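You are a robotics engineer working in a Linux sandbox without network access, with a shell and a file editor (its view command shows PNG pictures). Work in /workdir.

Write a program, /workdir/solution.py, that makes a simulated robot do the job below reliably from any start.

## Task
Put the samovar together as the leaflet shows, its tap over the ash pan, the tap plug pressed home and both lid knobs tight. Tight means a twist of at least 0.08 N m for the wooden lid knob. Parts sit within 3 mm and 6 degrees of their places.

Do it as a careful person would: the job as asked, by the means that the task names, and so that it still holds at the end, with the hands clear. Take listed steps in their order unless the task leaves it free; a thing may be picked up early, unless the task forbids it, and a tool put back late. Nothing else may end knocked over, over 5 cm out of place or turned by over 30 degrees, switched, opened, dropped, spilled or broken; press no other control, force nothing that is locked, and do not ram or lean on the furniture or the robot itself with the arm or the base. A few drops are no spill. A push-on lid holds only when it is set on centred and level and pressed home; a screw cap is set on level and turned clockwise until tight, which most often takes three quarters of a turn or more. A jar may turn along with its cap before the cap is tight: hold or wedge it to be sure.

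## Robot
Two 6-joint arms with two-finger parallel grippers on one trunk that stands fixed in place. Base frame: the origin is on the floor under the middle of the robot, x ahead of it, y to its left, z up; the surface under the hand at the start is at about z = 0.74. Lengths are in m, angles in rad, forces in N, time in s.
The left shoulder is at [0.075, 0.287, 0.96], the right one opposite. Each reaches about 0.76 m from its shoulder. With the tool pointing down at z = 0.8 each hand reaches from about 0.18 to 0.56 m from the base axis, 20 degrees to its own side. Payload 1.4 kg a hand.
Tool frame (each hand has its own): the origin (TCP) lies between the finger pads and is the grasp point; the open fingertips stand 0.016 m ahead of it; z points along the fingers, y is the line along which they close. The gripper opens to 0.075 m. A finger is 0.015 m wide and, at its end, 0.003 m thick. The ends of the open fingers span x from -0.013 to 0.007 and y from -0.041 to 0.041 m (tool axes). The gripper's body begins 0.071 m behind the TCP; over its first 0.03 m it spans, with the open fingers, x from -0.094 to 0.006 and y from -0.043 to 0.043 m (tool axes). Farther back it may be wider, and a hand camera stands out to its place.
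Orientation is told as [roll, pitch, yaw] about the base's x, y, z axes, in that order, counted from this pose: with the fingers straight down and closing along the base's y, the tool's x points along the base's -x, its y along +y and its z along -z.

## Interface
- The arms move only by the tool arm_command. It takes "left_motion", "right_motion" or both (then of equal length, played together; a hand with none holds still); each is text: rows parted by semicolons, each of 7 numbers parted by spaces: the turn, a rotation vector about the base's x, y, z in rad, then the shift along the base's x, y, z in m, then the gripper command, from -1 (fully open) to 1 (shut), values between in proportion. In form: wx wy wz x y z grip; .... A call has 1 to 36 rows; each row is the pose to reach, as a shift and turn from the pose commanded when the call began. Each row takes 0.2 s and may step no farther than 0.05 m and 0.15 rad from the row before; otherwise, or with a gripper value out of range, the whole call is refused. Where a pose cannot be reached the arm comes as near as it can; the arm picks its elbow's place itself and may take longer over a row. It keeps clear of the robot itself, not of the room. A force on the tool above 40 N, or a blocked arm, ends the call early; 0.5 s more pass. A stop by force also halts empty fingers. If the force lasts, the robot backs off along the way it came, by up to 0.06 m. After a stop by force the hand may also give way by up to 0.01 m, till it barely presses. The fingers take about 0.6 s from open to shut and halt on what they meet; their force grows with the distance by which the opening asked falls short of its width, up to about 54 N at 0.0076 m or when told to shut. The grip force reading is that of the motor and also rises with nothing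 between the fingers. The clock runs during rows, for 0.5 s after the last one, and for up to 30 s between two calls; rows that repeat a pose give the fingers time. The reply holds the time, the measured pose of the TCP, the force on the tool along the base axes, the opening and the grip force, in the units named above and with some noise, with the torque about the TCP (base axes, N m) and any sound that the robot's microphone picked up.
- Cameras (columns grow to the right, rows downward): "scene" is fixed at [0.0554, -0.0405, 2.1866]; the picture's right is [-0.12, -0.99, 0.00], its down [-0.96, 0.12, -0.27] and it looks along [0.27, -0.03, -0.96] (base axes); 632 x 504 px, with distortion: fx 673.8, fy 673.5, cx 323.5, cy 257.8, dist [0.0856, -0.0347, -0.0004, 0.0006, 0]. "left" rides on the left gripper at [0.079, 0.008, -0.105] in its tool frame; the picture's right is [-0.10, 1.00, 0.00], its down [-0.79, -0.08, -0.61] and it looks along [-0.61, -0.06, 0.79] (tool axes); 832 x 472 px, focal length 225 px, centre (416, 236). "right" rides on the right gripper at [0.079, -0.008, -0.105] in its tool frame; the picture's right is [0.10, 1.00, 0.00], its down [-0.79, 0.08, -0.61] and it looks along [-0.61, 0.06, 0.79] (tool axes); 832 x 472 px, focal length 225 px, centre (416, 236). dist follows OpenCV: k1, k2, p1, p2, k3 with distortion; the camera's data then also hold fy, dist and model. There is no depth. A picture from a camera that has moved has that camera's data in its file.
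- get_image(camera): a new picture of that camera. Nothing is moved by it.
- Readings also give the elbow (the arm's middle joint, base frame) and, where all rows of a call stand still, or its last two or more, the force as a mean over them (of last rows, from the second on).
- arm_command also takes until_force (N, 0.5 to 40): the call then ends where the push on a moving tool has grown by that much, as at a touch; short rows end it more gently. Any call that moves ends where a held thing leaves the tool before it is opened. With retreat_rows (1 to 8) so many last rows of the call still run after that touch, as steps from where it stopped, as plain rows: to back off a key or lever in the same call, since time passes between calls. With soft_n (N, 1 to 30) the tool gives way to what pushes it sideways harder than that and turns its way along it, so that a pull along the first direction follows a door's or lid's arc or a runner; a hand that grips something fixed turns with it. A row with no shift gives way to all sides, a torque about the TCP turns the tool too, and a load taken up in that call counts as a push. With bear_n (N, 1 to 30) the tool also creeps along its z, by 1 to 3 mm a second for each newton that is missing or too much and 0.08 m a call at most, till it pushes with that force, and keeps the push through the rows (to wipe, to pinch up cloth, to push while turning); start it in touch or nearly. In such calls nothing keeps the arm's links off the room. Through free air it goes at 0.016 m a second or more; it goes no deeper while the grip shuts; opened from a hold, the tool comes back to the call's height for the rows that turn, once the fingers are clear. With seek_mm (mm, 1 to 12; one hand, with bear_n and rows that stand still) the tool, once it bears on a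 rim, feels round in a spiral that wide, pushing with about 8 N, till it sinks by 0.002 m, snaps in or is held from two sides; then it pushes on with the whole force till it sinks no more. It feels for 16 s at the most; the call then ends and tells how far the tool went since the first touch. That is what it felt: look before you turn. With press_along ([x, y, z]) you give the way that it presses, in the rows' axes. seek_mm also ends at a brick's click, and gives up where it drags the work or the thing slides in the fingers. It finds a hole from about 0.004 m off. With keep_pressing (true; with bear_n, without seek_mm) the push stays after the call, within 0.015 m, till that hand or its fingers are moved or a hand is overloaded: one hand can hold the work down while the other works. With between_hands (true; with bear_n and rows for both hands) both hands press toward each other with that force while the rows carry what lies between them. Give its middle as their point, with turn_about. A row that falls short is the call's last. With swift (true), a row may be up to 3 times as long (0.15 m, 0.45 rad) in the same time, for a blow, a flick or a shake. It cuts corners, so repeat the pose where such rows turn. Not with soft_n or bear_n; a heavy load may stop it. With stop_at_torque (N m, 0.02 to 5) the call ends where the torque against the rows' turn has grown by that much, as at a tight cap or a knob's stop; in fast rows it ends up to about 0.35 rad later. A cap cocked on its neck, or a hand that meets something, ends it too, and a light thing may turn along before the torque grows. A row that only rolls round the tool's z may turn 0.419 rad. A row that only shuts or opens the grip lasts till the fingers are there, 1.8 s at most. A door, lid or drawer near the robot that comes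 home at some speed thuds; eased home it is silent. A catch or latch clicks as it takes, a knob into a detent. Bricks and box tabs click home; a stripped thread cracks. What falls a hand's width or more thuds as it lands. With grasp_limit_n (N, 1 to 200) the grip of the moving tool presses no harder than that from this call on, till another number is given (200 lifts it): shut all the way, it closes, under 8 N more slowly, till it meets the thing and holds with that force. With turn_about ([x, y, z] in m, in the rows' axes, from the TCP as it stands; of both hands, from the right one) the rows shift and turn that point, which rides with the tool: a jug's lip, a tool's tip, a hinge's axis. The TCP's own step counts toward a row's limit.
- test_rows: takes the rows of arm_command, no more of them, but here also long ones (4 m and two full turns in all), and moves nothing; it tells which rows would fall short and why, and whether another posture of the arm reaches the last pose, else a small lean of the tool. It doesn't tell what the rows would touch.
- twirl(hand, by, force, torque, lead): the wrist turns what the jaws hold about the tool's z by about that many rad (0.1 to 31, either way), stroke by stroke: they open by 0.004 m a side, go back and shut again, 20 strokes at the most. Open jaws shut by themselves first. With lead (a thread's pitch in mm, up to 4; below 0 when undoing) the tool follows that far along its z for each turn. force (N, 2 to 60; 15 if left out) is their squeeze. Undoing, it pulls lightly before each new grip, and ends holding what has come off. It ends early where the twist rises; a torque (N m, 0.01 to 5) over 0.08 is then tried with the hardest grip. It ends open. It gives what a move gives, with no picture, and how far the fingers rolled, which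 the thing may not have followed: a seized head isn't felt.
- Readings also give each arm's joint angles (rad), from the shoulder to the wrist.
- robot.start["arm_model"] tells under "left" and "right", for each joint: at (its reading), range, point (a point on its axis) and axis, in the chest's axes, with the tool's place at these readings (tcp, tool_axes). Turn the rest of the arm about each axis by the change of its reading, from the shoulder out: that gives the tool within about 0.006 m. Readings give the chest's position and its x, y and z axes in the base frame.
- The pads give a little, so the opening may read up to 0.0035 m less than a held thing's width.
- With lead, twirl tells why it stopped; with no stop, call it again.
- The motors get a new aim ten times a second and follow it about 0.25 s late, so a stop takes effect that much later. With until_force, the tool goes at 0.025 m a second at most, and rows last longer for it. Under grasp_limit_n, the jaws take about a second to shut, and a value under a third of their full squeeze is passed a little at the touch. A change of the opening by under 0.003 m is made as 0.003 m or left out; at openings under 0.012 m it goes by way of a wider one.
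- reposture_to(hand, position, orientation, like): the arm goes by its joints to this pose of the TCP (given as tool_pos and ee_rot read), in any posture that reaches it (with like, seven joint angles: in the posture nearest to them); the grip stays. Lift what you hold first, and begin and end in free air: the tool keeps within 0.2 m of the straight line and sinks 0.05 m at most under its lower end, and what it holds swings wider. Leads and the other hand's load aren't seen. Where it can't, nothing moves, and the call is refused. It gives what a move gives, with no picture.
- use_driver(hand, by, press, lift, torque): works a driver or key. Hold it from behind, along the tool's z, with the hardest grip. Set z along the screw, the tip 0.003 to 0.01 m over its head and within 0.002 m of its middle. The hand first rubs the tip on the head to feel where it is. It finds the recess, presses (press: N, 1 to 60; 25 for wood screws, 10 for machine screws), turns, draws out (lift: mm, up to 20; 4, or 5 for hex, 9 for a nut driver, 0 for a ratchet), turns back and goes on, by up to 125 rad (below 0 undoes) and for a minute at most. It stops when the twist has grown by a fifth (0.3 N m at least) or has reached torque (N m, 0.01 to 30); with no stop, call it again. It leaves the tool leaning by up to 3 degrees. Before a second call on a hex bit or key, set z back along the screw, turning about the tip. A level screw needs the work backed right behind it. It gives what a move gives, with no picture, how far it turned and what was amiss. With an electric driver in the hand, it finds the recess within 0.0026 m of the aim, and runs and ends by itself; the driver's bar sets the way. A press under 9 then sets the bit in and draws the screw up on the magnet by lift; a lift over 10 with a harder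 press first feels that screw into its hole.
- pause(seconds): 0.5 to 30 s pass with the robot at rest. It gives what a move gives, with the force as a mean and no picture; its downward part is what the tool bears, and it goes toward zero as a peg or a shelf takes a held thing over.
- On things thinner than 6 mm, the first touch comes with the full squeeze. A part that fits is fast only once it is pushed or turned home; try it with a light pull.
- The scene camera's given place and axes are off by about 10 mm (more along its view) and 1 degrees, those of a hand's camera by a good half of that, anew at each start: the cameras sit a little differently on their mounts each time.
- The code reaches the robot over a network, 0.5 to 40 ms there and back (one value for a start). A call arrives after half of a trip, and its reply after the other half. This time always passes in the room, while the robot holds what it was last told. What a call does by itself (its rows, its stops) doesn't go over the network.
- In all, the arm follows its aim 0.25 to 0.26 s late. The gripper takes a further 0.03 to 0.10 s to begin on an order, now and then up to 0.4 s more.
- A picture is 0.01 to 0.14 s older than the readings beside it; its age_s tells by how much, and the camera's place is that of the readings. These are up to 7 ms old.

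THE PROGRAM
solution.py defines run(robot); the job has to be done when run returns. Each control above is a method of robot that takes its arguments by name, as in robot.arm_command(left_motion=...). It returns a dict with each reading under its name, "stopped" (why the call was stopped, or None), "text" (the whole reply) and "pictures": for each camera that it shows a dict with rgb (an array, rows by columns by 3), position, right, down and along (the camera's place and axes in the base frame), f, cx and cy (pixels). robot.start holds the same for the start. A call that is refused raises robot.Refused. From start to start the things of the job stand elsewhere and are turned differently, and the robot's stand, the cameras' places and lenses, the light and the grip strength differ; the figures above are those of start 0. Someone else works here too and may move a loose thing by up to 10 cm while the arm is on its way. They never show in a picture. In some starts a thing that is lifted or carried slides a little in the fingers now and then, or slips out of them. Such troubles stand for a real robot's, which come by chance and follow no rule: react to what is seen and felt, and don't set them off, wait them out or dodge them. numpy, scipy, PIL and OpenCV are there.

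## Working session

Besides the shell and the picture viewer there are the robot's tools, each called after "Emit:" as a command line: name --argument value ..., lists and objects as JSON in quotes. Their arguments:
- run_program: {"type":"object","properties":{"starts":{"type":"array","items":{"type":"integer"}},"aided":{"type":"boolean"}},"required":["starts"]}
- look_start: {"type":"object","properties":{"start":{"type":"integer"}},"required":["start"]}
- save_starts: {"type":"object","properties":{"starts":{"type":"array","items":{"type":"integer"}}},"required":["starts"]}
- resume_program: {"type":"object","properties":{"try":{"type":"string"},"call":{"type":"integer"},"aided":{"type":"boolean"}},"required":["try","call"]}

Start 0 reads:
time: 0.0
left_tool_pos: [0.256, 0.1028, 1.0107]
left_ee_rot: [0.005, -0.014, -0.014]
left_force: [-0.3, -0.6, -0.4]
left_wrist_torque: [0.0, 0.02, 0.0]
left_gripper_width: 0.0751
left_grasp_force: 0.0
left_joint angles: [0.696, 0.147, 0.0, 1.543, 1.443, 1.583, 0.682]
left_elbow: [0.1051, 0.2621, 1.2209]
right_tool_pos: [0.2524, -0.474, 0.9706]
right_ee_rot: [0.01, 0.011, -0.015]
right_force: [1.4, -0.7, 0.4]
right_wrist_torque: [0.0, 0.01, -0.01]
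right_gripper_width: 0.0751
right_grasp_force: 0.0
right_joint angles: [-0.637, 0.098, 0.0, 1.763, 1.297, 1.567, -0.623]
right_elbow: [0.0961, -0.3269, 1.2234]
chest position: [0.0, -0.0001, 0.96]
chest axes: [[1.0, -0.0004, 0.0], [0.0004, 1.0, 0.0], [0.0, 0.0, 1.0]]
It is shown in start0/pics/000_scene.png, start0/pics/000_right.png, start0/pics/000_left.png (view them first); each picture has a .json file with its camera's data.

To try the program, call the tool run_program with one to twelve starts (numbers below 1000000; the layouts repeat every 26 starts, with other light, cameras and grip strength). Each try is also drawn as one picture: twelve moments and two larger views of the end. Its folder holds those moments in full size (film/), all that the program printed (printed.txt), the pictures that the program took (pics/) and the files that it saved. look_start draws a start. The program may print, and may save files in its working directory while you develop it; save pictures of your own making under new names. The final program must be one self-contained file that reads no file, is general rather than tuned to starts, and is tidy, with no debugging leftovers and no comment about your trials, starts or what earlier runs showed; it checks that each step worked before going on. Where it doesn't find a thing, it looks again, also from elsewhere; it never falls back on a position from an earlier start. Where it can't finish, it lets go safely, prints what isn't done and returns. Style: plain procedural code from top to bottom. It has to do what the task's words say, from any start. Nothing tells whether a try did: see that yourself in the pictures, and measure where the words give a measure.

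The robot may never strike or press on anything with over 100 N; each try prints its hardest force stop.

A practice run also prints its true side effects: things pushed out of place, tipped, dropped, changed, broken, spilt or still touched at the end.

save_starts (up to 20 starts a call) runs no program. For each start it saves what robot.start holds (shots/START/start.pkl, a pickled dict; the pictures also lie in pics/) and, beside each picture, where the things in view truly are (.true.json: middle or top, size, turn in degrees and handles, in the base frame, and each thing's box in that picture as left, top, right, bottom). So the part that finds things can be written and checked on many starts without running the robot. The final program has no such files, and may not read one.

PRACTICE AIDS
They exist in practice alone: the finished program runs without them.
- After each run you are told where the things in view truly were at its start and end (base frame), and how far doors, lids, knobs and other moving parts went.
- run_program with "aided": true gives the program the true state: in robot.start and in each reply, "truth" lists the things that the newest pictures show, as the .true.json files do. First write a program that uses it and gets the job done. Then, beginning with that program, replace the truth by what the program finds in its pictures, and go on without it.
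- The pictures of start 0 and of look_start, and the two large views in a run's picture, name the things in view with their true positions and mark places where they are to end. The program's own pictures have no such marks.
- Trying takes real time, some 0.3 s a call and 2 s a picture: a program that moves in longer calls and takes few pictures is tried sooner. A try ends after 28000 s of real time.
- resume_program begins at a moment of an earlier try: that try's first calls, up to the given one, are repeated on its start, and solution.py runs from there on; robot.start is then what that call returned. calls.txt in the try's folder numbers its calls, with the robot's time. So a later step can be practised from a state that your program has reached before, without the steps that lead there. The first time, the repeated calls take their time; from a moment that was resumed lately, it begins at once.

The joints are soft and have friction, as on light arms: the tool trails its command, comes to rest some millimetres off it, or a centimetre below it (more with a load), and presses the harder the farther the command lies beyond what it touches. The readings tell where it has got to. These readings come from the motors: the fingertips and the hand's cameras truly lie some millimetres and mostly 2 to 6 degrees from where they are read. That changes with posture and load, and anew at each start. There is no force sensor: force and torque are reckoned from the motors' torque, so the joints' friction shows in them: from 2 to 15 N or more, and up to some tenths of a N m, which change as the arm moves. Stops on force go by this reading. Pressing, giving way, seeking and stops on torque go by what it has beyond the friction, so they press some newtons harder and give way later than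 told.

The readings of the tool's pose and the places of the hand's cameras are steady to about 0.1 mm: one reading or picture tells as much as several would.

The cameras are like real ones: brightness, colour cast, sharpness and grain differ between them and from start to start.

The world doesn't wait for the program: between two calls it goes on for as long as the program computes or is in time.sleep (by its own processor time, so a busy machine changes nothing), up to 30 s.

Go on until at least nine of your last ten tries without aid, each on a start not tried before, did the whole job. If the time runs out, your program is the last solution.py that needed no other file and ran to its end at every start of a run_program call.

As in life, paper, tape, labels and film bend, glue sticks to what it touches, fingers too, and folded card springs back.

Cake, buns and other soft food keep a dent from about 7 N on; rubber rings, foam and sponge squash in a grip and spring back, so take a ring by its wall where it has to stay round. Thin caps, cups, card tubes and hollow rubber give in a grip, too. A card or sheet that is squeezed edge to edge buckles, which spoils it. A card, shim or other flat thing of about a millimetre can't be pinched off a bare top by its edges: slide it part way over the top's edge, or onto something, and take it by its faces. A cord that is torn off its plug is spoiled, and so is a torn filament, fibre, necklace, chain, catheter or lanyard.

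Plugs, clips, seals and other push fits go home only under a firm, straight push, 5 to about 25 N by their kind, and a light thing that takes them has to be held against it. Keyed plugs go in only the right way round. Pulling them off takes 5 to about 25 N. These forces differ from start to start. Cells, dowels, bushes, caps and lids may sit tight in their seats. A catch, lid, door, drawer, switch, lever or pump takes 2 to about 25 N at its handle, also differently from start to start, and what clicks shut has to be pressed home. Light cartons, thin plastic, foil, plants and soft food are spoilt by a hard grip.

```bash
cd /workdir; ls -laR . | head -50; cat start0/pics/*.json; nproc; free -g; python3 -V; pip list 2>/dev/null
```

```text
.:
total 16
drwxr-xr-x  4 agent agent 4096 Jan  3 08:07 .
drwxr-xr-x 22 root  root  4096 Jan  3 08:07 ..
drwxr-xr-x  2 agent agent 4096 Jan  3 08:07 pics
drwxr-xr-x  3 agent agent 4096 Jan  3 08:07 start0

./pics:
total 8
drwxr-xr-x 2 agent agent 4096 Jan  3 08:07 .
drwxr-xr-x 4 agent agent 4096 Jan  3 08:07 ..

./start0:
total 12
drwxr-xr-x 3 agent agent 4096 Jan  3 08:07 .
drwxr-xr-x 4 agent agent 4096 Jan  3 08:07 ..
drwxr-xr-x 2 agent agent 4096 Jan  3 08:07 pics

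./start0/pics:
total 1488
drwxr-xr-x 2 agent agent   4096 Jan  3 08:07 .
drwxr-xr-x 3 agent agent   4096 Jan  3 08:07 ..
-rw-r--r-- 1 agent agent    198 Jan  1  1970 000_left.json
-rw-r--r-- 1 agent agent 598810 Jan  1  1970 000_left.png
-rw-r--r-- 1 agent agent    197 Jan  1  1970 000_right.json
-rw-r--r-- 1 agent agent 504002 Jan  1  1970 000_right.png
-rw-r--r-- 1 agent agent    278 Jan  1  1970 000_scene.json
-rw-r--r-- 1 agent agent 391766 Jan  1  1970 000_scene.png
{"position": [0.1756, 0.111, 1.1147], "right": [0.1116, 0.9937, 0.0078], "down": [0.7771, -0.0921, 0.6226], "along": [0.6194, -0.0634, -0.7826], "f": 224.9, "cx": 416.0, "cy": 236.0, "age_s": 0.079}{"position": [0.1749, -0.481, 1.0758], "right": [-0.0807, 0.9966, 0.0121], "down": [0.7936, 0.0569, 0.6057], "along": [0.603, 0.0585, -0.7956], "f": 224.9, "cx": 416.0, "cy": 236.0, "age_s": 0.092}{"position": [0.0554, -0.0405, 2.1866], "right": [-0.1216, -0.9926, 0.0], "down": [-0.9551, 0.117, -0.2722], "along": [0.2702, -0.0331, -0.9622], "f": 673.8, "cx": 323.5, "cy": 257.8, "fy": 673.5, "dist": [0.0856, -0.0347, -0.0004, 0.0006, 0], "model": "radial", "age_s": 0.095}2
               total        used        free      shared  buff/cache   available
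Mem:               3           0           3           0           0           3
Swap:              0           0           0
Python 3.13.15
```

View /workdir/start0/pics/000_scene.png

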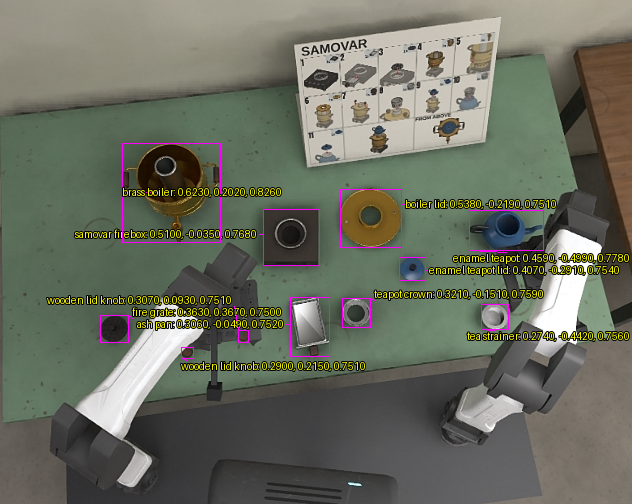

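View /workdir/start0/pics/000_right.png

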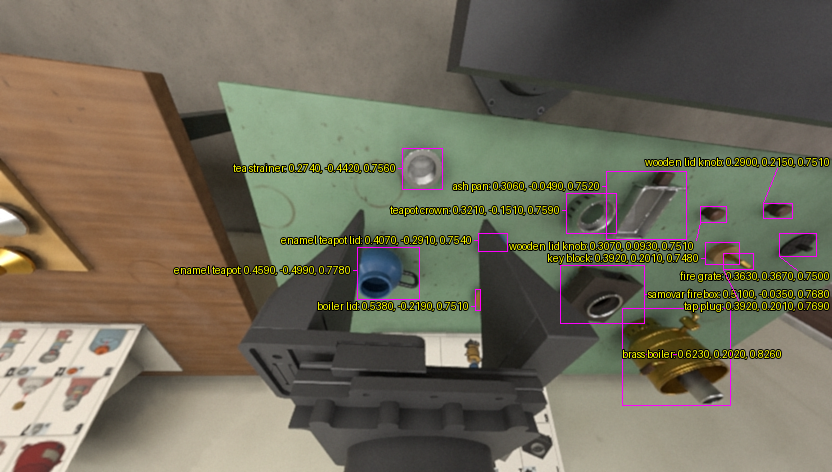

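View /workdir/start0/pics/000_left.png

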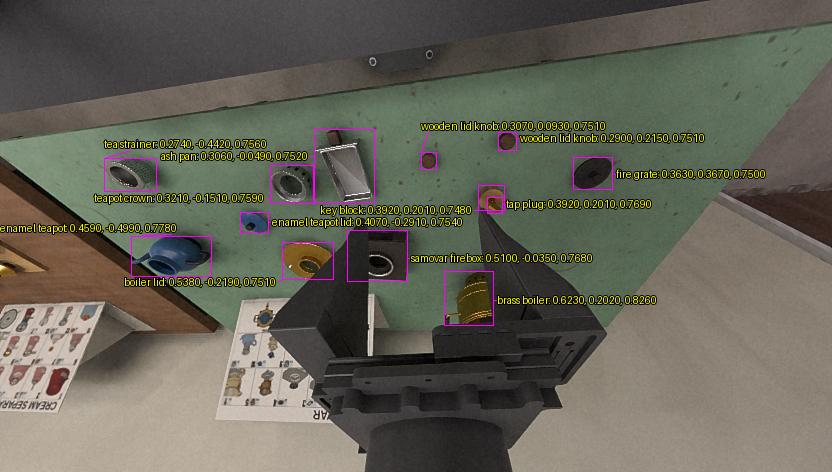

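Emit:
save_starts --starts '[0,1,2,3,4,5,6,7,8,9,10,11,12,13,14,15,16,17,18,19]'

```text
shots/0: start.pkl, pics/000_scene.true.json, pics/000_right.true.json, pics/000_left.true.json
shots/1: start.pkl, pics/000_scene.true.json, pics/000_right.true.json, pics/000_left.true.json
shots/2: start.pkl, pics/000_scene.true.json, pics/000_right.true.json, pics/000_left.true.json
shots/3: start.pkl, pics/000_scene.true.json, pics/000_right.true.json, pics/000_left.true.json
shots/4: start.pkl, pics/000_scene.true.json, pics/000_right.true.json, pics/000_left.true.json
shots/5: start.pkl, pics/000_scene.true.json, pics/000_right.true.json, pics/000_left.true.json
shots/6: start.pkl, pics/000_scene.true.json, pics/000_right.true.json, pics/000_left.true.json
shots/7: start.pkl, pics/000_scene.true.json, pics/000_right.true.json, pics/000_left.true.json
shots/8: start.pkl, pics/000_scene.true.json, pics/000_right.true.json, pics/000_left.true.json
shots/9: start.pkl, pics/000_scene.true.json, pics/000_right.true.json, pics/000_left.true.json
shots/10: start.pkl, pics/000_scene.true.json, pics/000_right.true.json, pics/000_left.true.json
shots/11: start.pkl, pics/000_scene.true.json, pics/000_right.true.json, pics/000_left.true.json
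shots/12: start.pkl, pics/000_scene.true.json, pics/000_right.true.json, pics/000_left.true.json
shots/13: start.pkl, pics/000_scene.true.json, pics/000_right.true.json, pics/000_left.true.json
shots/14: start.pkl, pics/000_scene.true.json, pics/000_right.true.json, pics/000_left.true.json
shots/15: start.pkl, pics/000_scene.true.json, pics/000_right.true.json, pics/000_left.true.json
shots/16: start.pkl, pics/000_scene.true.json, pics/000_right.true.json, pics/000_left.true.json
shots/17: start.pkl, pics/000_scene.true.json, pics/000_right.true.json, pics/000_left.true.json
shots/18: start.pkl, pics/000_scene.true.json, pics/000_right.true.json, pics/000_left.true.json
shots/19: start.pkl, pics/000_scene.true.json, pics/000_right.true.json, pics/000_left.true.json
```

```bash
cd /workdir; python3 -c "
import cv2,numpy,scipy,PIL;print(cv2.__version__,numpy.__version__,scipy.__version__,PIL.__version__)
im=cv2.imread('start0/pics/000_scene.png');cv2.imwrite('/tmp/a.png',cv2.resize(im[10:175,285:510],None,fx=6,fy=6,interpolation=cv2.INTER_CUBIC))"; python3 -c "
import pkgutil;print([m.name for m in pkgutil.iter_modules() if 'site-packages' in str(m.module_finder)])"; which gcc g++ cc clang; lscpu | head -30; df -h /workdir /tmp
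```

```text
4.12.0 2.3.5 1.16.1 12.3.0
['OpenGL', 'PIL', 'absl', 'etils', 'fsspec', 'glfw', 'importlib_resources', 'mujoco', 'numpy', 'scipy', 'typing_extensions', 'zipp']
Filesystem      Size  Used Avail Use% Mounted on
/dev/vda        252G  1.5G   80G   2% /
/dev/vda        252G  1.5G   80G   2% /which: no gcc in (/usr/local/sbin:/usr/local/bin:/usr/sbin:/usr/bin:/sbin:/bin)
which: no g++ in (/usr/local/sbin:/usr/local/bin:/usr/sbin:/usr/bin:/sbin:/bin)
which: no cc in (/usr/local/sbin:/usr/local/bin:/usr/sbin:/usr/bin:/sbin:/bin)
which: no clang in (/usr/local/sbin:/usr/local/bin:/usr/sbin:/usr/bin:/sbin:/bin)
bash: lscpu: command not found
```

View /tmp/a.png

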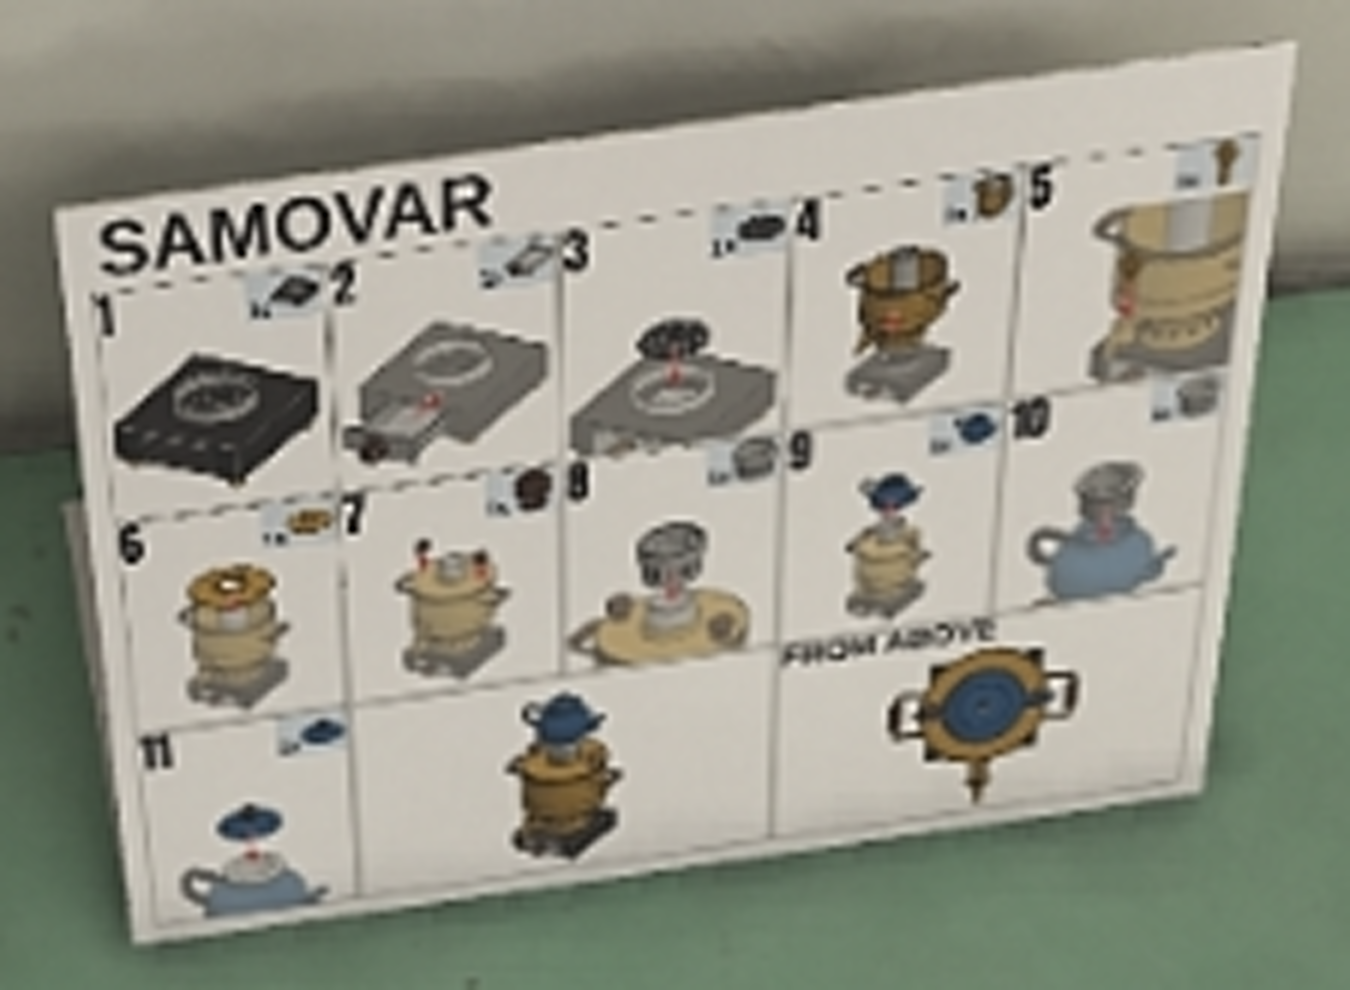

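Emit:
save_starts --starts '[20,21,22,23,24,25,26,27,28,29,30,31,32,33,34,35,36,37,38,39]'

```text
shots/20: start.pkl, pics/000_scene.true.json, pics/000_right.true.json, pics/000_left.true.json
shots/21: start.pkl, pics/000_scene.true.json, pics/000_right.true.json, pics/000_left.true.json
shots/22: start.pkl, pics/000_scene.true.json, pics/000_right.true.json, pics/000_left.true.json
shots/23: start.pkl, pics/000_scene.true.json, pics/000_right.true.json, pics/000_left.true.json
shots/24: start.pkl, pics/000_scene.true.json, pics/000_right.true.json, pics/000_left.true.json
shots/25: start.pkl, pics/000_scene.true.json, pics/000_right.true.json, pics/000_left.true.json
shots/26: start.pkl, pics/000_scene.true.json, pics/000_right.true.json, pics/000_left.true.json
shots/27: start.pkl, pics/000_scene.true.json, pics/000_right.true.json, pics/000_left.true.json
shots/28: start.pkl, pics/000_scene.true.json, pics/000_right.true.json, pics/000_left.true.json
shots/29: start.pkl, pics/000_scene.true.json, pics/000_right.true.json, pics/000_left.true.json
shots/30: start.pkl, pics/000_scene.true.json, pics/000_right.true.json, pics/000_left.true.json
shots/31: start.pkl, pics/000_scene.true.json, pics/000_right.true.json, pics/000_left.true.json
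shots/32: start.pkl, pics/000_scene.true.json, pics/000_right.true.json, pics/000_left.true.json
shots/33: start.pkl, pics/000_scene.true.json, pics/000_right.true.json, pics/000_left.true.json
shots/34: start.pkl, pics/000_scene.true.json, pics/000_right.true.json, pics/000_left.true.json
shots/35: start.pkl, pics/000_scene.true.json, pics/000_right.true.json, pics/000_left.true.json
shots/36: start.pkl, pics/000_scene.true.json, pics/000_right.true.json, pics/000_left.true.json
shots/37: start.pkl, pics/000_scene.true.json, pics/000_right.true.json, pics/000_left.true.json
shots/38: start.pkl, pics/000_scene.true.json, pics/000_right.true.json, pics/000_left.true.json
shots/39: start.pkl, pics/000_scene.true.json, pics/000_right.true.json, pics/000_left.true.json
```

```bash
cd /workdir; ls shots/0 shots/0/pics; cat shots/0/pics/000_left.true.json; echo; python3 -c "
import pickle,numpy as np
d=pickle.load(open('shots/0/start.pkl','rb'))
for k,v in d.items():
    if k=='pictures':
        for c,p in v.items(): print(c,{a:(b if a!='rgb' else b.shape) for a,b in p.items()})
    else: print(k,repr(v))
"
```

```text
shots/0:
pics
start.pkl

shots/0/pics:
000_left.json
000_left.png
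000_left.true.json
000_right.json
000_right.png
000_right.true.json
000_scene.json
000_scene.png
000_scene.true.json
{"time_s": 0.0, "things": [{"name": "samovar firebox", "centre": [0.51, -0.035, 0.768], "size": [0.12, 0.12, 0.056], "yaw": -98.0, "tilt": 0, "foot_top_z": [0.74, 0.796], "box": [347, 230, 407, 281]}, {"name": "ash pan", "centre": [0.306, -0.049, 0.752], "size": [0.072, 0.122, 0.024], "yaw": -87.0, "tilt": 0, "foot_top_z": [0.74, 0.764], "box": [314, 129, 374, 202]}, {"name": "fire grate", "centre": [0.363, 0.367, 0.75], "size": [0.057, 0.057, 0.021], "yaw": -149.0, "tilt": 0, "foot_top_z": [0.74, 0.761], "box": [573, 157, 612, 189]}, {"name": "brass boiler", "centre": [0.623, 0.202, 0.826], "size": [0.203, 0.193, 0.172], "yaw": -94.0, "tilt": 0, "foot_top_z": [0.74, 0.912], "box": [444, 271, 493, 325]}, {"name": "boiler lid", "centre": [0.538, -0.219, 0.751], "size": [0.143, 0.143, 0.022], "yaw": 94.0, "tilt": 0, "foot_top_z": [0.74, 0.762], "box": [282, 242, 333, 279]}, {"name": "teapot crown", "centre": [0.321, -0.151, 0.759], "size": [0.062, 0.062, 0.038], "yaw": -98.0, "tilt": 0, "foot_top_z": [0.74, 0.778], "box": [270, 165, 313, 203]}, {"name": "enamel teapot", "centre": [0.459, -0.499, 0.778], "size": [0.155, 0.092, 0.077], "yaw": -99.0, "tilt": 0, "foot_top_z": [0.74, 0.817], "box": [131, 236, 211, 276]}, {"name": "tea strainer", "centre": [0.274, -0.442, 0.756], "size": [0.055, 0.055, 0.033], "yaw": 140.0, "tilt": 0, "foot_top_z": [0.74, 0.773], "box": [104, 158, 156, 191]}, {"name": "enamel teapot lid", "centre": [0.407, -0.291, 0.754], "size": [0.054, 0.054, 0.029], "yaw": -91.0, "tilt": 0, "foot_top_z": [0.74, 0.769], "box": [240, 212, 268, 233]}, {"name": "tap plug", "centre": [0.392, 0.201, 0.769], "size": [0.027, 0.011, 0.05], "yaw": -119.0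, "tilt": 0, "foot_top_z": [0.744, 0.794], "box": [487, 197, 502, 213]}, {"name": "wooden lid knob", "centre": [0.29, 0.215, 0.751], "size": [0.024, 0.024, 0.022], "yaw": 28.0, "tilt": 0, "foot_top_z": [0.74, 0.762], "box": [498, 132, 516, 150]}, {"name": "wooden lid knob", "centre": [0.307, 0.093, 0.751], "size": [0.024, 0.024, 0.022], "yaw": 18.0, "tilt": 0, "foot_top_z": [0.74, 0.762], "box": [421, 152, 436, 169]}, {"name": "key block", "centre": [0.392, 0.201, 0.748], "size": [0.048, 0.048, 0.016], "yaw": -119.0, "tilt": 0, "foot_top_z": [0.74, 0.756], "box": [478, 185, 504, 210]}]}
stopped None
text 'time: 0.0\nleft_tool_pos: [0.256, 0.1028, 1.0107]\nleft_ee_rot: [0.005, -0.014, -0.014]\nleft_force: [-0.3, -0.6, -0.4]\nleft_wrist_torque: [0.0, 0.02, 0.0]\nleft_gripper_width: 0.0751\nleft_grasp_force: 0.0\nleft_joint angles: [0.696, 0.147, 0.0, 1.543, 1.443, 1.583, 0.682]\nleft_elbow: [0.1051, 0.2621, 1.2209]\nright_tool_pos: [0.2524, -0.474, 0.9706]\nright_ee_rot: [0.01, 0.011, -0.015]\nright_force: [1.4, -0.7, 0.4]\nright_wrist_torque: [0.0, 0.01, -0.01]\nright_gripper_width: 0.0751\nright_grasp_force: 0.0\nright_joint angles: [-0.637, 0.098, 0.0, 1.763, 1.297, 1.567, -0.623]\nright_elbow: [0.0961, -0.3269, 1.2234]\nchest position: [0.0, -0.0001, 0.96]\nchest axes: [[1.0, -0.0004, 0.0], [0.0004, 1.0, 0.0], [0.0, 0.0, 1.0]]'
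time 0.0
left_tool_pos [0.256, 0.1028, 1.0107]
left_ee_rot [0.005, -0.014, -0.014]
left_force [-0.3, -0.6, -0.4]
left_wrist_torque [0.0, 0.02, 0.0]
left_gripper_width 0.0751
left_grasp_force 0.0
left_joint angles [0.696, 0.147, 0.0, 1.543, 1.443, 1.583, 0.682]
left_elbow [0.1051, 0.2621, 1.2209]
right_tool_pos [0.2524, -0.474, 0.9706]
right_ee_rot [0.01, 0.011, -0.015]
right_force [1.4, -0.7, 0.4]
right_wrist_torque [0.0, 0.01, -0.01]
right_gripper_width 0.0751
right_grasp_force 0.0
right_joint angles [-0.637, 0.098, 0.0, 1.763, 1.297, 1.567, -0.623]
right_elbow [0.0961, -0.3269, 1.2234]
chest position [0.0, -0.0001, 0.96]
chest axes [[1.0, -0.0004, 0.0], [0.0004, 1.0, 0.0], [0.0, 0.0, 1.0]]
scene {'position': array([ 0.0554, -0.0405,  2.1866]), 'right': array([-0.1216, -0.9926,  0.    ]), 'down': array([-0.9551,  0.117 , -0.2722]), 'along': array([ 0.2702, -0.0331, -0.9622]), 'f': 673.8, 'cx': 323.5, 'cy': 257.8, 'fy': 673.5, 'dist': array([ 0.0856, -0.0347, -0.0004,  0.0006,  0.    ]), 'model': 'radial', 'age_s': 0.095, 'rgb': (504, 632, 3)}
right {'position': array([ 0.1749, -0.481 ,  1.0758]), 'right': array([-0.0807,  0.9966,  0.0121]), 'down': array([0.7936, 0.0569, 0.6057]), 'along': array([ 0.603 ,  0.0585, -0.7956]), 'f': 224.9, 'cx': 416.0, 'cy': 236.0, 'age_s': 0.092, 'rgb': (472, 832, 3)}
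left {'position': array([0.1756, 0.111 , 1.1147]), 'right': array([0.1116, 0.9937, 0.0078]), 'down': array([ 0.7771, -0.0921,  0.6226]), 'along': array([ 0.6194, -0.0634, -0.7826]), 'f': 224.9, 'cx': 416.0, 'cy': 236.0, 'age_s': 0.079, 'rgb': (472, 832, 3)}
arm_model {'left': {'at': [0.69586, 0.14748, 0.0, 1.54305, 1.44409, 1.58389, 0.68295], 'range': [[-2.58309, 3.01942], [-1.53589, 2.05949], [0.0, 0.0], [0.03491, 3.05433], [-1.53589, 1.53589], [0.03491, 3.10669], [-2.05949, 2.05949]], 'point': [[0.06, 0.3, -0.0409], [0.0753, 0.2872, 0.0], [0.0753, 0.2872, 0.0], [0.1051, 0.2623, 0.2611], [0.2973, 0.1018, 0.2915], [0.328, 0.0761, 0.2177], [0.2982, 0.1016, 0.1822]], 'axis': [[0.0, 0.0, -1.0], [0.6411, 0.7675, 0.0], [0.0, 0.0, 0.0], [0.6411, 0.7675, 0.0], [0.6411, 0.7675, 0.0], [0.7675, -0.641, 0.0071], [-0.0138, -0.0055, 0.9999]], 'slides': [False, False, False, False, False, False, False], 'tcp': [0.256, 0.1029, 0.0506], 'tool_axes': [[-0.9998, 0.0129, -0.0137], [0.0128, 0.9999, 0.0057], [0.0138, 0.0055, -0.9999]]}, 'right': {'at': [-0.63722, 0.09687, 0.0, 1.76261, 1.29608, 1.56818, -0.62256], 'range': [[-2.58309, 3.01942], [-1.53589, 2.05949], [0.0, 0.0], [0.03491, 3.05433], [-1.53589, 1.53589], [0.03491, 3.10669], [-2.05949, 2.05949]], 'point': [[0.06, -0.3, -0.0409], [0.0761, -0.3119, 0.0], [0.0761, -0.3119, 0.0], [0.0966, -0.3271, 0.2628], [0.2991, -0.477, 0.2505], [0.33, -0.4998, 0.1759], [0.2979, -0.476, 0.1412]], 'axis': [[0.0, 0.0, 1.0], [0.5949, 0.8038, 0.0], [0.0, 0.0, 0.0], [0.5949, 0.8038, 0.0], [0.5949, 0.8038, 0.0], [-0.8037, 0.5948, 0.0141], [-0.0098, 0.0105, -0.9999]], 'slides': [False, False, False, False, False, False, False], 'tcp': [0.2527, -0.474, 0.0107], 'tool_axes': [[-0.9998, 0.0146, 0.01], [0.0147, 0.9998, 0.0104], [-0.0098, 0.0105, -0.9999]]}}
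```

```bash
cd /workdir; mkdir -p dev; cat > dev/common.py <<'E'
import json,pickle,glob,numpy as np,cv2
def truth(s):
    out={}
    for c in ['scene','left','right']:
        for t in json.load(open(f'/workdir/shots/{s}/pics/000_{c}.true.json'))['things']:
            out[(t['name'],tuple(t['centre']))]=t
    return list(out.values())
def start(s): return pickle.load(open(f'/workdir/shots/{s}/start.pkl','rb'))
E
cd dev; python3 -c "
from common import *
import collections
D=collections.defaultdict(list)
for s in range(30):
    for t in truth(s): D[t['name']].append((s,t))
for n,l in D.items():
    print(n,len(l), set(tuple(t['size']) for s,t in l), set(k for s,t in l for k in t), set(t['tilt'] for s,t in l))
    print('   ',' '.join('%d:(%.2f,%.2f,%d)'%(s,t['centre'][0],t['centre'][1],t['yaw']) for s,t in l if s<27))
print([t['foot_top_z'][0] for s,t in D['samovar firebox']])
for s in range(0,30,3):
    d=start(s);p=d['pictures'];print(s,p['scene']['position'],p['scene']['along'],p['scene']['f'],p['scene']['rgb'].shape,p['left']['f'],p['left']['rgb'].shape,p['right']['f'],d['left_tool_pos'],d['right_tool_pos'],d['chest position'],'dist' in p['left'])
ims=[cv2.resize(start(s)['pictures']['scene']['rgb'][:,:,::-1],(632,504)) for s in range(1,10)]
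cv2.imwrite('/tmp/a.png',np.vstack([np.hstack(ims[i:i+3]) for i in (0,3,6)]))
"
```

```text
samovar firebox 30 {(0.12, 0.12, 0.056)} {'box', 'size', 'centre', 'name', 'yaw', 'tilt', 'foot_top_z'} {0}
    0:(0.51,-0.04,-98) 1:(0.60,0.04,-175) 2:(0.54,0.03,-153) 3:(0.52,0.07,13) 4:(0.52,-0.11,-103) 5:(0.51,0.04,4) 6:(0.56,0.02,146) 7:(0.55,0.10,-169) 8:(0.55,0.02,90) 9:(0.52,-0.07,168) 10:(0.53,0.03,-90) 11:(0.54,0.05,-127) 12:(0.52,0.00,-88) 13:(0.53,-0.01,-89) 14:(0.52,-0.01,14) 15:(0.52,-0.04,-18) 16:(0.59,0.06,23) 17:(0.51,0.12,-63) 18:(0.54,0.02,-60) 19:(0.57,0.06,85) 20:(0.54,-0.01,-83) 21:(0.60,-0.02,-98) 22:(0.52,-0.02,-80) 23:(0.51,0.12,-51) 24:(0.51,0.08,10) 25:(0.54,0.05,160) 26:(0.51,-0.04,-98)
ash pan 30 {(0.072, 0.122, 0.024)} {'box', 'size', 'centre', 'name', 'yaw', 'tilt', 'foot_top_z'} {0}
    0:(0.31,-0.05,-87) 1:(0.35,0.14,-134) 2:(0.39,0.06,-11) 3:(0.30,0.17,140) 4:(0.29,0.15,-145) 5:(0.39,0.24,141) 6:(0.29,0.09,66) 7:(0.41,0.06,8) 8:(0.29,0.21,-98) 9:(0.37,-0.01,14) 10:(0.33,0.07,100) 11:(0.37,0.12,-92) 12:(0.42,0.21,-7) 13:(0.37,0.14,-31) 14:(0.40,0.17,-85) 15:(0.34,0.16,2) 16:(0.40,0.09,-21) 17:(0.48,0.39,-87) 18:(0.37,0.07,-139) 19:(0.53,0.26,158) 20:(0.32,0.21,-52) 21:(0.39,0.19,-115) 22:(0.37,0.02,-28) 23:(0.27,0.49,161) 24:(0.32,0.22,98) 25:(0.42,0.22,-52) 26:(0.31,-0.05,-87)
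fire grate 30 {(0.057, 0.057, 0.021)} {'box', 'size', 'centre', 'name', 'yaw', 'tilt', 'foot_top_z'} {0}
    0:(0.36,0.37,-149) 1:(0.53,0.38,-101) 2:(0.40,0.24,41) 3:(0.54,0.56,77) 4:(0.41,0.38,119) 5:(0.58,0.51,32) 6:(0.61,0.44,-129) 7:(0.31,0.48,-8) 8:(0.52,0.44,-101) 9:(0.53,0.36,7) 10:(0.55,0.51,-21) 11:(0.42,0.24,47) 12:(0.34,0.45,-11) 13:(0.61,0.43,65) 14:(0.45,0.43,-99) 15:(0.62,0.40,52) 16:(0.37,0.22,92) 17:(0.60,0.59,173) 18:(0.57,0.44,97) 19:(0.39,0.18,39) 20:(0.57,0.40,-168) 21:(0.45,0.48,145) 22:(0.56,0.41,144) 23:(0.52,0.56,151) 24:(0.39,0.55,83) 25:(0.53,0.38,52) 26:(0.36,0.37,-149)
brass boiler 30 {(0.203, 0.193, 0.172)} {'box', 'size', 'centre', 'name', 'yaw', 'tilt', 'foot_top_z'} {0}
    0:(0.62,0.20,-94) 1:(0.70,0.34,97) 2:(0.68,0.41,68) 3:(0.50,0.28,-100) 4:(0.56,0.14,-80) 5:(0.62,0.28,-20) 6:(0.58,0.27,-78) 7:(0.55,0.31,-94) 8:(0.50,0.23,-85) 9:(0.61,0.15,-84) 10:(0.63,0.23,-90) 11:(0.61,0.30,2) 12:(0.74,0.15,178) 13:(0.56,0.20,-92) 14:(0.62,0.23,-61) 15:(0.56,0.19,-83) 16:(0.62,0.26,-88) 17:(0.69,0.33,-91) 18:(0.57,0.27,-100) 19:(0.75,0.26,-172) 20:(0.59,0.20,92) 21:(0.60,0.18,-92) 22:(0.64,0.20,71) 23:(0.62,0.36,-171) 24:(0.55,0.30,-157) 25:(0.73,0.27,95) 26:(0.62,0.20,-94)
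boiler lid 30 {(0.143, 0.143, 0.022)} {'box', 'size', 'centre', 'name', 'yaw', 'tilt', 'foot_top_z'} {0}
    0:(0.54,-0.22,94) 1:(0.55,-0.20,87) 2:(0.52,-0.17,-171) 3:(0.58,-0.16,179) 4:(0.52,-0.31,-8) 5:(0.49,-0.17,-27) 6:(0.54,-0.17,180) 7:(0.61,-0.12,-171) 8:(0.53,-0.15,95) 9:(0.65,-0.28,61) 10:(0.47,-0.19,-83) 11:(0.58,-0.22,-2) 12:(0.52,-0.16,92) 13:(0.57,-0.18,106) 14:(0.53,-0.18,-86) 15:(0.56,-0.23,-83) 16:(0.53,-0.13,84) 17:(0.62,-0.07,-168) 18:(0.56,-0.17,161) 19:(0.48,-0.17,3) 20:(0.54,-0.18,7) 21:(0.51,-0.22,23) 22:(0.42,-0.24,9) 23:(0.57,-0.08,90) 24:(0.48,-0.09,90) 25:(0.53,-0.20,172) 26:(0.54,-0.22,94)
teapot crown 30 {(0.062, 0.062, 0.038)} {'box', 'size', 'centre', 'name', 'yaw', 'tilt', 'foot_top_z'} {0}
    0:(0.32,-0.15,-98) 1:(0.40,0.00,160) 2:(0.29,-0.02,18) 3:(0.37,-0.01,65) 4:(0.37,0.01,-12) 5:(0.32,-0.08,167) 6:(0.36,0.24,175) 7:(0.38,-0.07,78) 8:(0.26,-0.26,-77) 9:(0.40,-0.20,146) 10:(0.64,0.01,177) 11:(0.35,-0.44,-102) 12:(0.40,-0.01,103) 13:(0.39,-0.06,-57) 14:(0.39,0.03,-51) 15:(0.34,-0.15,-65) 16:(0.31,-0.10,-24) 17:(0.37,-0.27,-8) 18:(0.39,-0.14,25) 19:(0.32,-0.15,122) 20:(0.41,-0.12,168) 21:(0.47,0.02,166) 22:(0.23,-0.06,-34) 23:(0.41,-0.07,-131) 24:(0.33,0.10,118) 25:(0.38,-0.09,120) 26:(0.32,-0.15,-98)
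enamel teapot 30 {(0.155, 0.092, 0.077)} {'box', 'size', 'centre', 'name', 'yaw', 'tilt', 'foot_top_z'} {0}
    0:(0.46,-0.50,-99) 1:(0.51,-0.44,2) 2:(0.50,-0.38,149) 3:(0.50,-0.36,46) 4:(0.52,-0.47,163) 5:(0.54,-0.39,162) 6:(0.45,-0.41,135) 7:(0.62,-0.33,-64) 8:(0.45,-0.39,-61) 9:(0.54,-0.48,-33) 10:(0.54,-0.40,170) 11:(0.54,-0.44,-12) 12:(0.59,-0.34,52) 13:(0.54,-0.40,58) 14:(0.55,-0.37,-112) 15:(0.54,-0.42,-10) 16:(0.55,-0.38,-112) 17:(0.55,-0.29,-106) 18:(0.53,-0.38,-143) 19:(0.46,-0.42,0) 20:(0.54,-0.41,51) 21:(0.53,-0.41,-156) 22:(0.54,-0.46,67) 23:(0.52,-0.27,-119) 24:(0.50,-0.34,-91) 25:(0.50,-0.43,-32) 26:(0.46,-0.50,-99)
tea strainer 30 {(0.055, 0.055, 0.033)} {'box', 'size', 'centre', 'name', 'yaw', 'tilt', 'foot_top_z'} {0}
    0:(0.27,-0.44,140) 1:(0.34,-0.11,120) 2:(0.39,-0.20,69) 3:(0.38,-0.21,111) 4:(0.32,-0.20,-143) 5:(0.34,-0.29,180) 6:(0.32,-0.24,8) 7:(0.36,-0.24,102) 8:(0.40,-0.03,105) 9:(0.38,-0.42,144) 10:(0.32,-0.08,-57) 11:(0.45,-0.11,-21) 12:(0.35,-0.12,-99) 13:(0.32,-0.37,3) 14:(0.37,-0.38,167) 15:(0.39,0.02,-29) 16:(0.34,-0.32,5) 17:(0.37,0.05,161) 18:(0.33,-0.38,-22) 19:(0.43,0.04,-46) 20:(0.34,-0.30,-81) 21:(0.31,-0.21,-152) 22:(0.25,-0.18,-52) 23:(0.33,0.07,-172) 24:(0.29,-0.06,-86) 25:(0.38,0.02,-33) 26:(0.27,-0.44,140)
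enamel teapot lid 30 {(0.054, 0.054, 0.029)} {'box', 'size', 'centre', 'name', 'yaw', 'tilt', 'foot_top_z'} {0}
    0:(0.41,-0.29,-91) 1:(0.36,-0.38,68) 2:(0.33,-0.36,-136) 3:(0.28,-0.02,96) 4:(0.33,-0.45,76) 5:(0.30,-0.20,145) 6:(0.36,-0.14,140) 7:(0.49,-0.28,88) 8:(0.40,-0.14,10) 9:(0.48,-0.32,115) 10:(0.33,-0.35,76) 11:(0.44,-0.29,27) 12:(0.33,-0.44,-151) 13:(0.40,-0.30,-178) 14:(0.38,-0.15,-26) 15:(0.41,-0.26,-109) 16:(0.37,-0.22,53) 17:(0.38,-0.11,-15) 18:(0.37,-0.25,-123) 19:(0.33,-0.39,87) 20:(0.26,0.04,41) 21:(0.36,-0.10,-26) 22:(0.36,-0.43,-110) 23:(0.28,-0.02,-103) 24:(0.24,-0.28,-111) 25:(0.36,-0.29,167) 26:(0.41,-0.29,-91)
tap plug 30 {(0.027, 0.011, 0.05)} {'box', 'size', 'centre', 'name', 'yaw', 'tilt', 'foot_top_z'} {0}
    0:(0.39,0.20,-119) 1:(0.54,0.28,-67) 2:(0.30,0.22,-59) 3:(0.49,0.43,-80) 4:(0.34,0.28,-108) 5:(0.41,0.42,-101) 6:(0.33,0.32,-63) 7:(0.37,0.37,-61) 8:(0.38,0.41,-119) 9:(0.45,0.21,-74) 10:(0.47,0.39,-72) 11:(0.38,0.36,-98) 12:(0.56,0.31,-128) 13:(0.31,0.27,-126) 14:(0.44,0.32,-96) 15:(0.52,0.35,-57) 16:(0.37,0.29,-100) 17:(0.36,0.35,-91) 18:(0.33,0.31,-94) 19:(0.46,0.39,-52) 20:(0.44,0.34,-104) 21:(0.47,0.37,-77) 22:(0.39,0.32,-67) 23:(0.29,0.37,-55) 24:(0.33,0.45,-63) 25:(0.41,0.37,-58) 26:(0.39,0.20,-119)
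wooden lid knob 60 {(0.024, 0.024, 0.022)} {'box', 'size', 'centre', 'name', 'yaw', 'tilt', 'foot_top_z'} {0}
    0:(0.29,0.21,28) 0:(0.31,0.09,18) 1:(0.28,0.04,171) 1:(0.30,0.36,-118) 2:(0.24,0.11,145) 2:(0.29,0.43,135) 3:(0.40,0.53,59) 3:(0.33,0.29,150) 4:(0.26,-0.09,115) 4:(0.28,0.01,-71) 5:(0.33,0.39,-47) 5:(0.28,0.32,-56) 6:(0.42,0.12,-65) 6:(0.49,0.54,-125) 7:(0.36,0.21,159) 7:(0.33,0.14,-94) 8:(0.24,0.12,80) 8:(0.26,0.31,-127) 9:(0.45,0.06,3) 9:(0.39,0.16,74) 10:(0.49,-0.07,100) 10:(0.30,0.19,-13) 11:(0.39,0.03,-160) 11:(0.35,0.25,-72) 12:(0.49,0.40,-102) 12:(0.49,0.35,-108) 13:(0.42,0.29,107) 13:(0.36,0.37,-120) 14:(0.31,0.32,-164) 14:(0.36,0.26,89) 15:(0.33,0.28,-142) 15:(0.46,0.42,149) 16:(0.30,0.20,97) 16:(0.45,0.23,-59) 17:(0.43,0.25,22) 17:(0.63,0.51,35) 18:(0.31,0.23,161) 18:(0.51,0.53,-39) 19:(0.60,0.39,-152) 19:(0.32,0.10,135) 20:(0.38,0.03,-91) 20:(0.45,0.19,-77) 21:(0.29,-0.04,69) 21:(0.70,0.31,101) 22:(0.35,0.17,-2) 22:(0.27,0.41,23) 23:(0.47,0.29,42) 23:(0.45,0.24,145) 24:(0.20,0.21,-63) 24:(0.23,0.30,106) 25:(0.31,0.02,26) 25:(0.31,0.25,99) 26:(0.29,0.21,28) 26:(0.31,0.09,18)
key block 30 {(0.048, 0.048, 0.016)} {'box', 'size', 'centre', 'name', 'yaw', 'tilt', 'foot_top_z'} {0}
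    0:(0.39,0.20,-119) 1:(0.54,0.28,-67) 2:(0.30,0.22,-59) 3:(0.49,0.43,-80) 4:(0.34,0.28,-108) 5:(0.41,0.42,-101) 6:(0.33,0.32,-63) 7:(0.37,0.37,-61) 8:(0.38,0.41,-119) 9:(0.45,0.21,-74) 10:(0.47,0.39,-72) 11:(0.38,0.36,-98) 12:(0.56,0.31,-128) 13:(0.31,0.27,-126) 14:(0.44,0.32,-96) 15:(0.52,0.35,-57) 16:(0.37,0.29,-100) 17:(0.36,0.35,-91) 18:(0.33,0.31,-94) 19:(0.46,0.39,-52) 20:(0.44,0.34,-104) 21:(0.47,0.37,-77) 22:(0.39,0.32,-67) 23:(0.29,0.37,-55) 24:(0.33,0.45,-63) 25:(0.41,0.37,-58) 26:(0.39,0.20,-119)
[0.74, 0.74, 0.74, 0.74, 0.74, 0.74, 0.74, 0.74, 0.74, 0.74, 0.74, 0.74, 0.74, 0.74, 0.74, 0.74, 0.74, 0.74, 0.74, 0.74, 0.74, 0.74, 0.74, 0.74, 0.74, 0.74, 0.74, 0.74, 0.74, 0.74]
0 [ 0.0554 -0.0405  2.1866] [ 0.2702 -0.0331 -0.9622] 673.8 (504, 632, 3) 224.9 (472, 832, 3) 224.9 [0.256, 0.1028, 1.0107] [0.2524, -0.474, 0.9706] [0.0, -0.0001, 0.96] False
3 [0.1578 0.1692 1.88  ] [ 0.2921 -0.0866 -0.9525] 548.1 (504, 632, 3) 224.9 (472, 832, 3) 224.9 [0.3103, 0.2506, 1.0294] [0.2698, -0.0525, 0.976] [0.0001, 0.0, 0.96] False
6 [ 0.1533 -0.0884  1.905 ] [ 0.256   0.0595 -0.9649] 557.0 (504, 632, 3) 224.9 (472, 832, 3) 224.9 [0.3329, 0.2167, 0.9757] [0.2683, -0.064, 0.9757] [0.0001, -0.0001, 0.9599] False
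9 [ 0.2288 -0.8806  1.3828] [ 0.3244  0.7468 -0.5805] 522.3 (504, 632, 3) 224.9 (472, 832, 3) 224.9 [0.3139, 0.1153, 0.9778] [0.2946, -0.1539, 0.9752] [-0.0001, 0.0, 0.9599] False
12 [-0.1401  1.0529  2.1595] [ 0.3583 -0.5546 -0.751 ] 673.8 (504, 632, 3) 224.9 (472, 832, 3) 224.9 [0.2914, 0.1624, 0.9745] [0.3036, -0.1332, 0.9749] [0.0002, 0.0001, 0.9599] False
15 [ 0.1054 -0.0798  2.1859] [ 0.2756  0.0414 -0.9604] 673.8 (504, 632, 3) 224.9 (472, 832, 3) 224.9 [0.2989, 0.1432, 0.9769] [0.2689, -0.0768, 1.0281] [0.0, -0.0001, 0.96] False
18 [0.0237 1.3843 1.9731] [ 0.2433 -0.7341 -0.634 ] 673.8 (504, 632, 3) 224.9 (472, 832, 3) 224.9 [0.2978, 0.1542, 0.9755] [0.2616, -0.0734, 0.9763] [-0.0, 0.0, 0.9601] False
21 [0.2301 0.0159 1.8718] [ 0.2695 -0.0287 -0.9626] 530.1 (504, 632, 3) 224.9 (472, 832, 3) 224.9 [0.302, 0.141, 0.9763] [0.3093, -0.1403, 0.9815] [-0.0001, 0.0, 0.9599] False
24 [ 0.1691 -0.0323  1.8665] [ 0.2742  0.1679 -0.9469] 465.5 (504, 632, 3) 224.9 (472, 832, 3) 224.9 [0.3516, 0.2889, 0.9755] [0.2692, -0.0483, 0.9759] [0.0, -0.0001, 0.9601] False
27 [0.0408 0.1726 2.1532] [ 0.3251 -0.1327 -0.9363] 621.8 (504, 632, 3) 224.9 (472, 832, 3) 224.9 [0.2995, 0.1484, 0.9773] [0.2662, -0.0635, 1.0041] [0.0, 0.0, 0.96] False
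```

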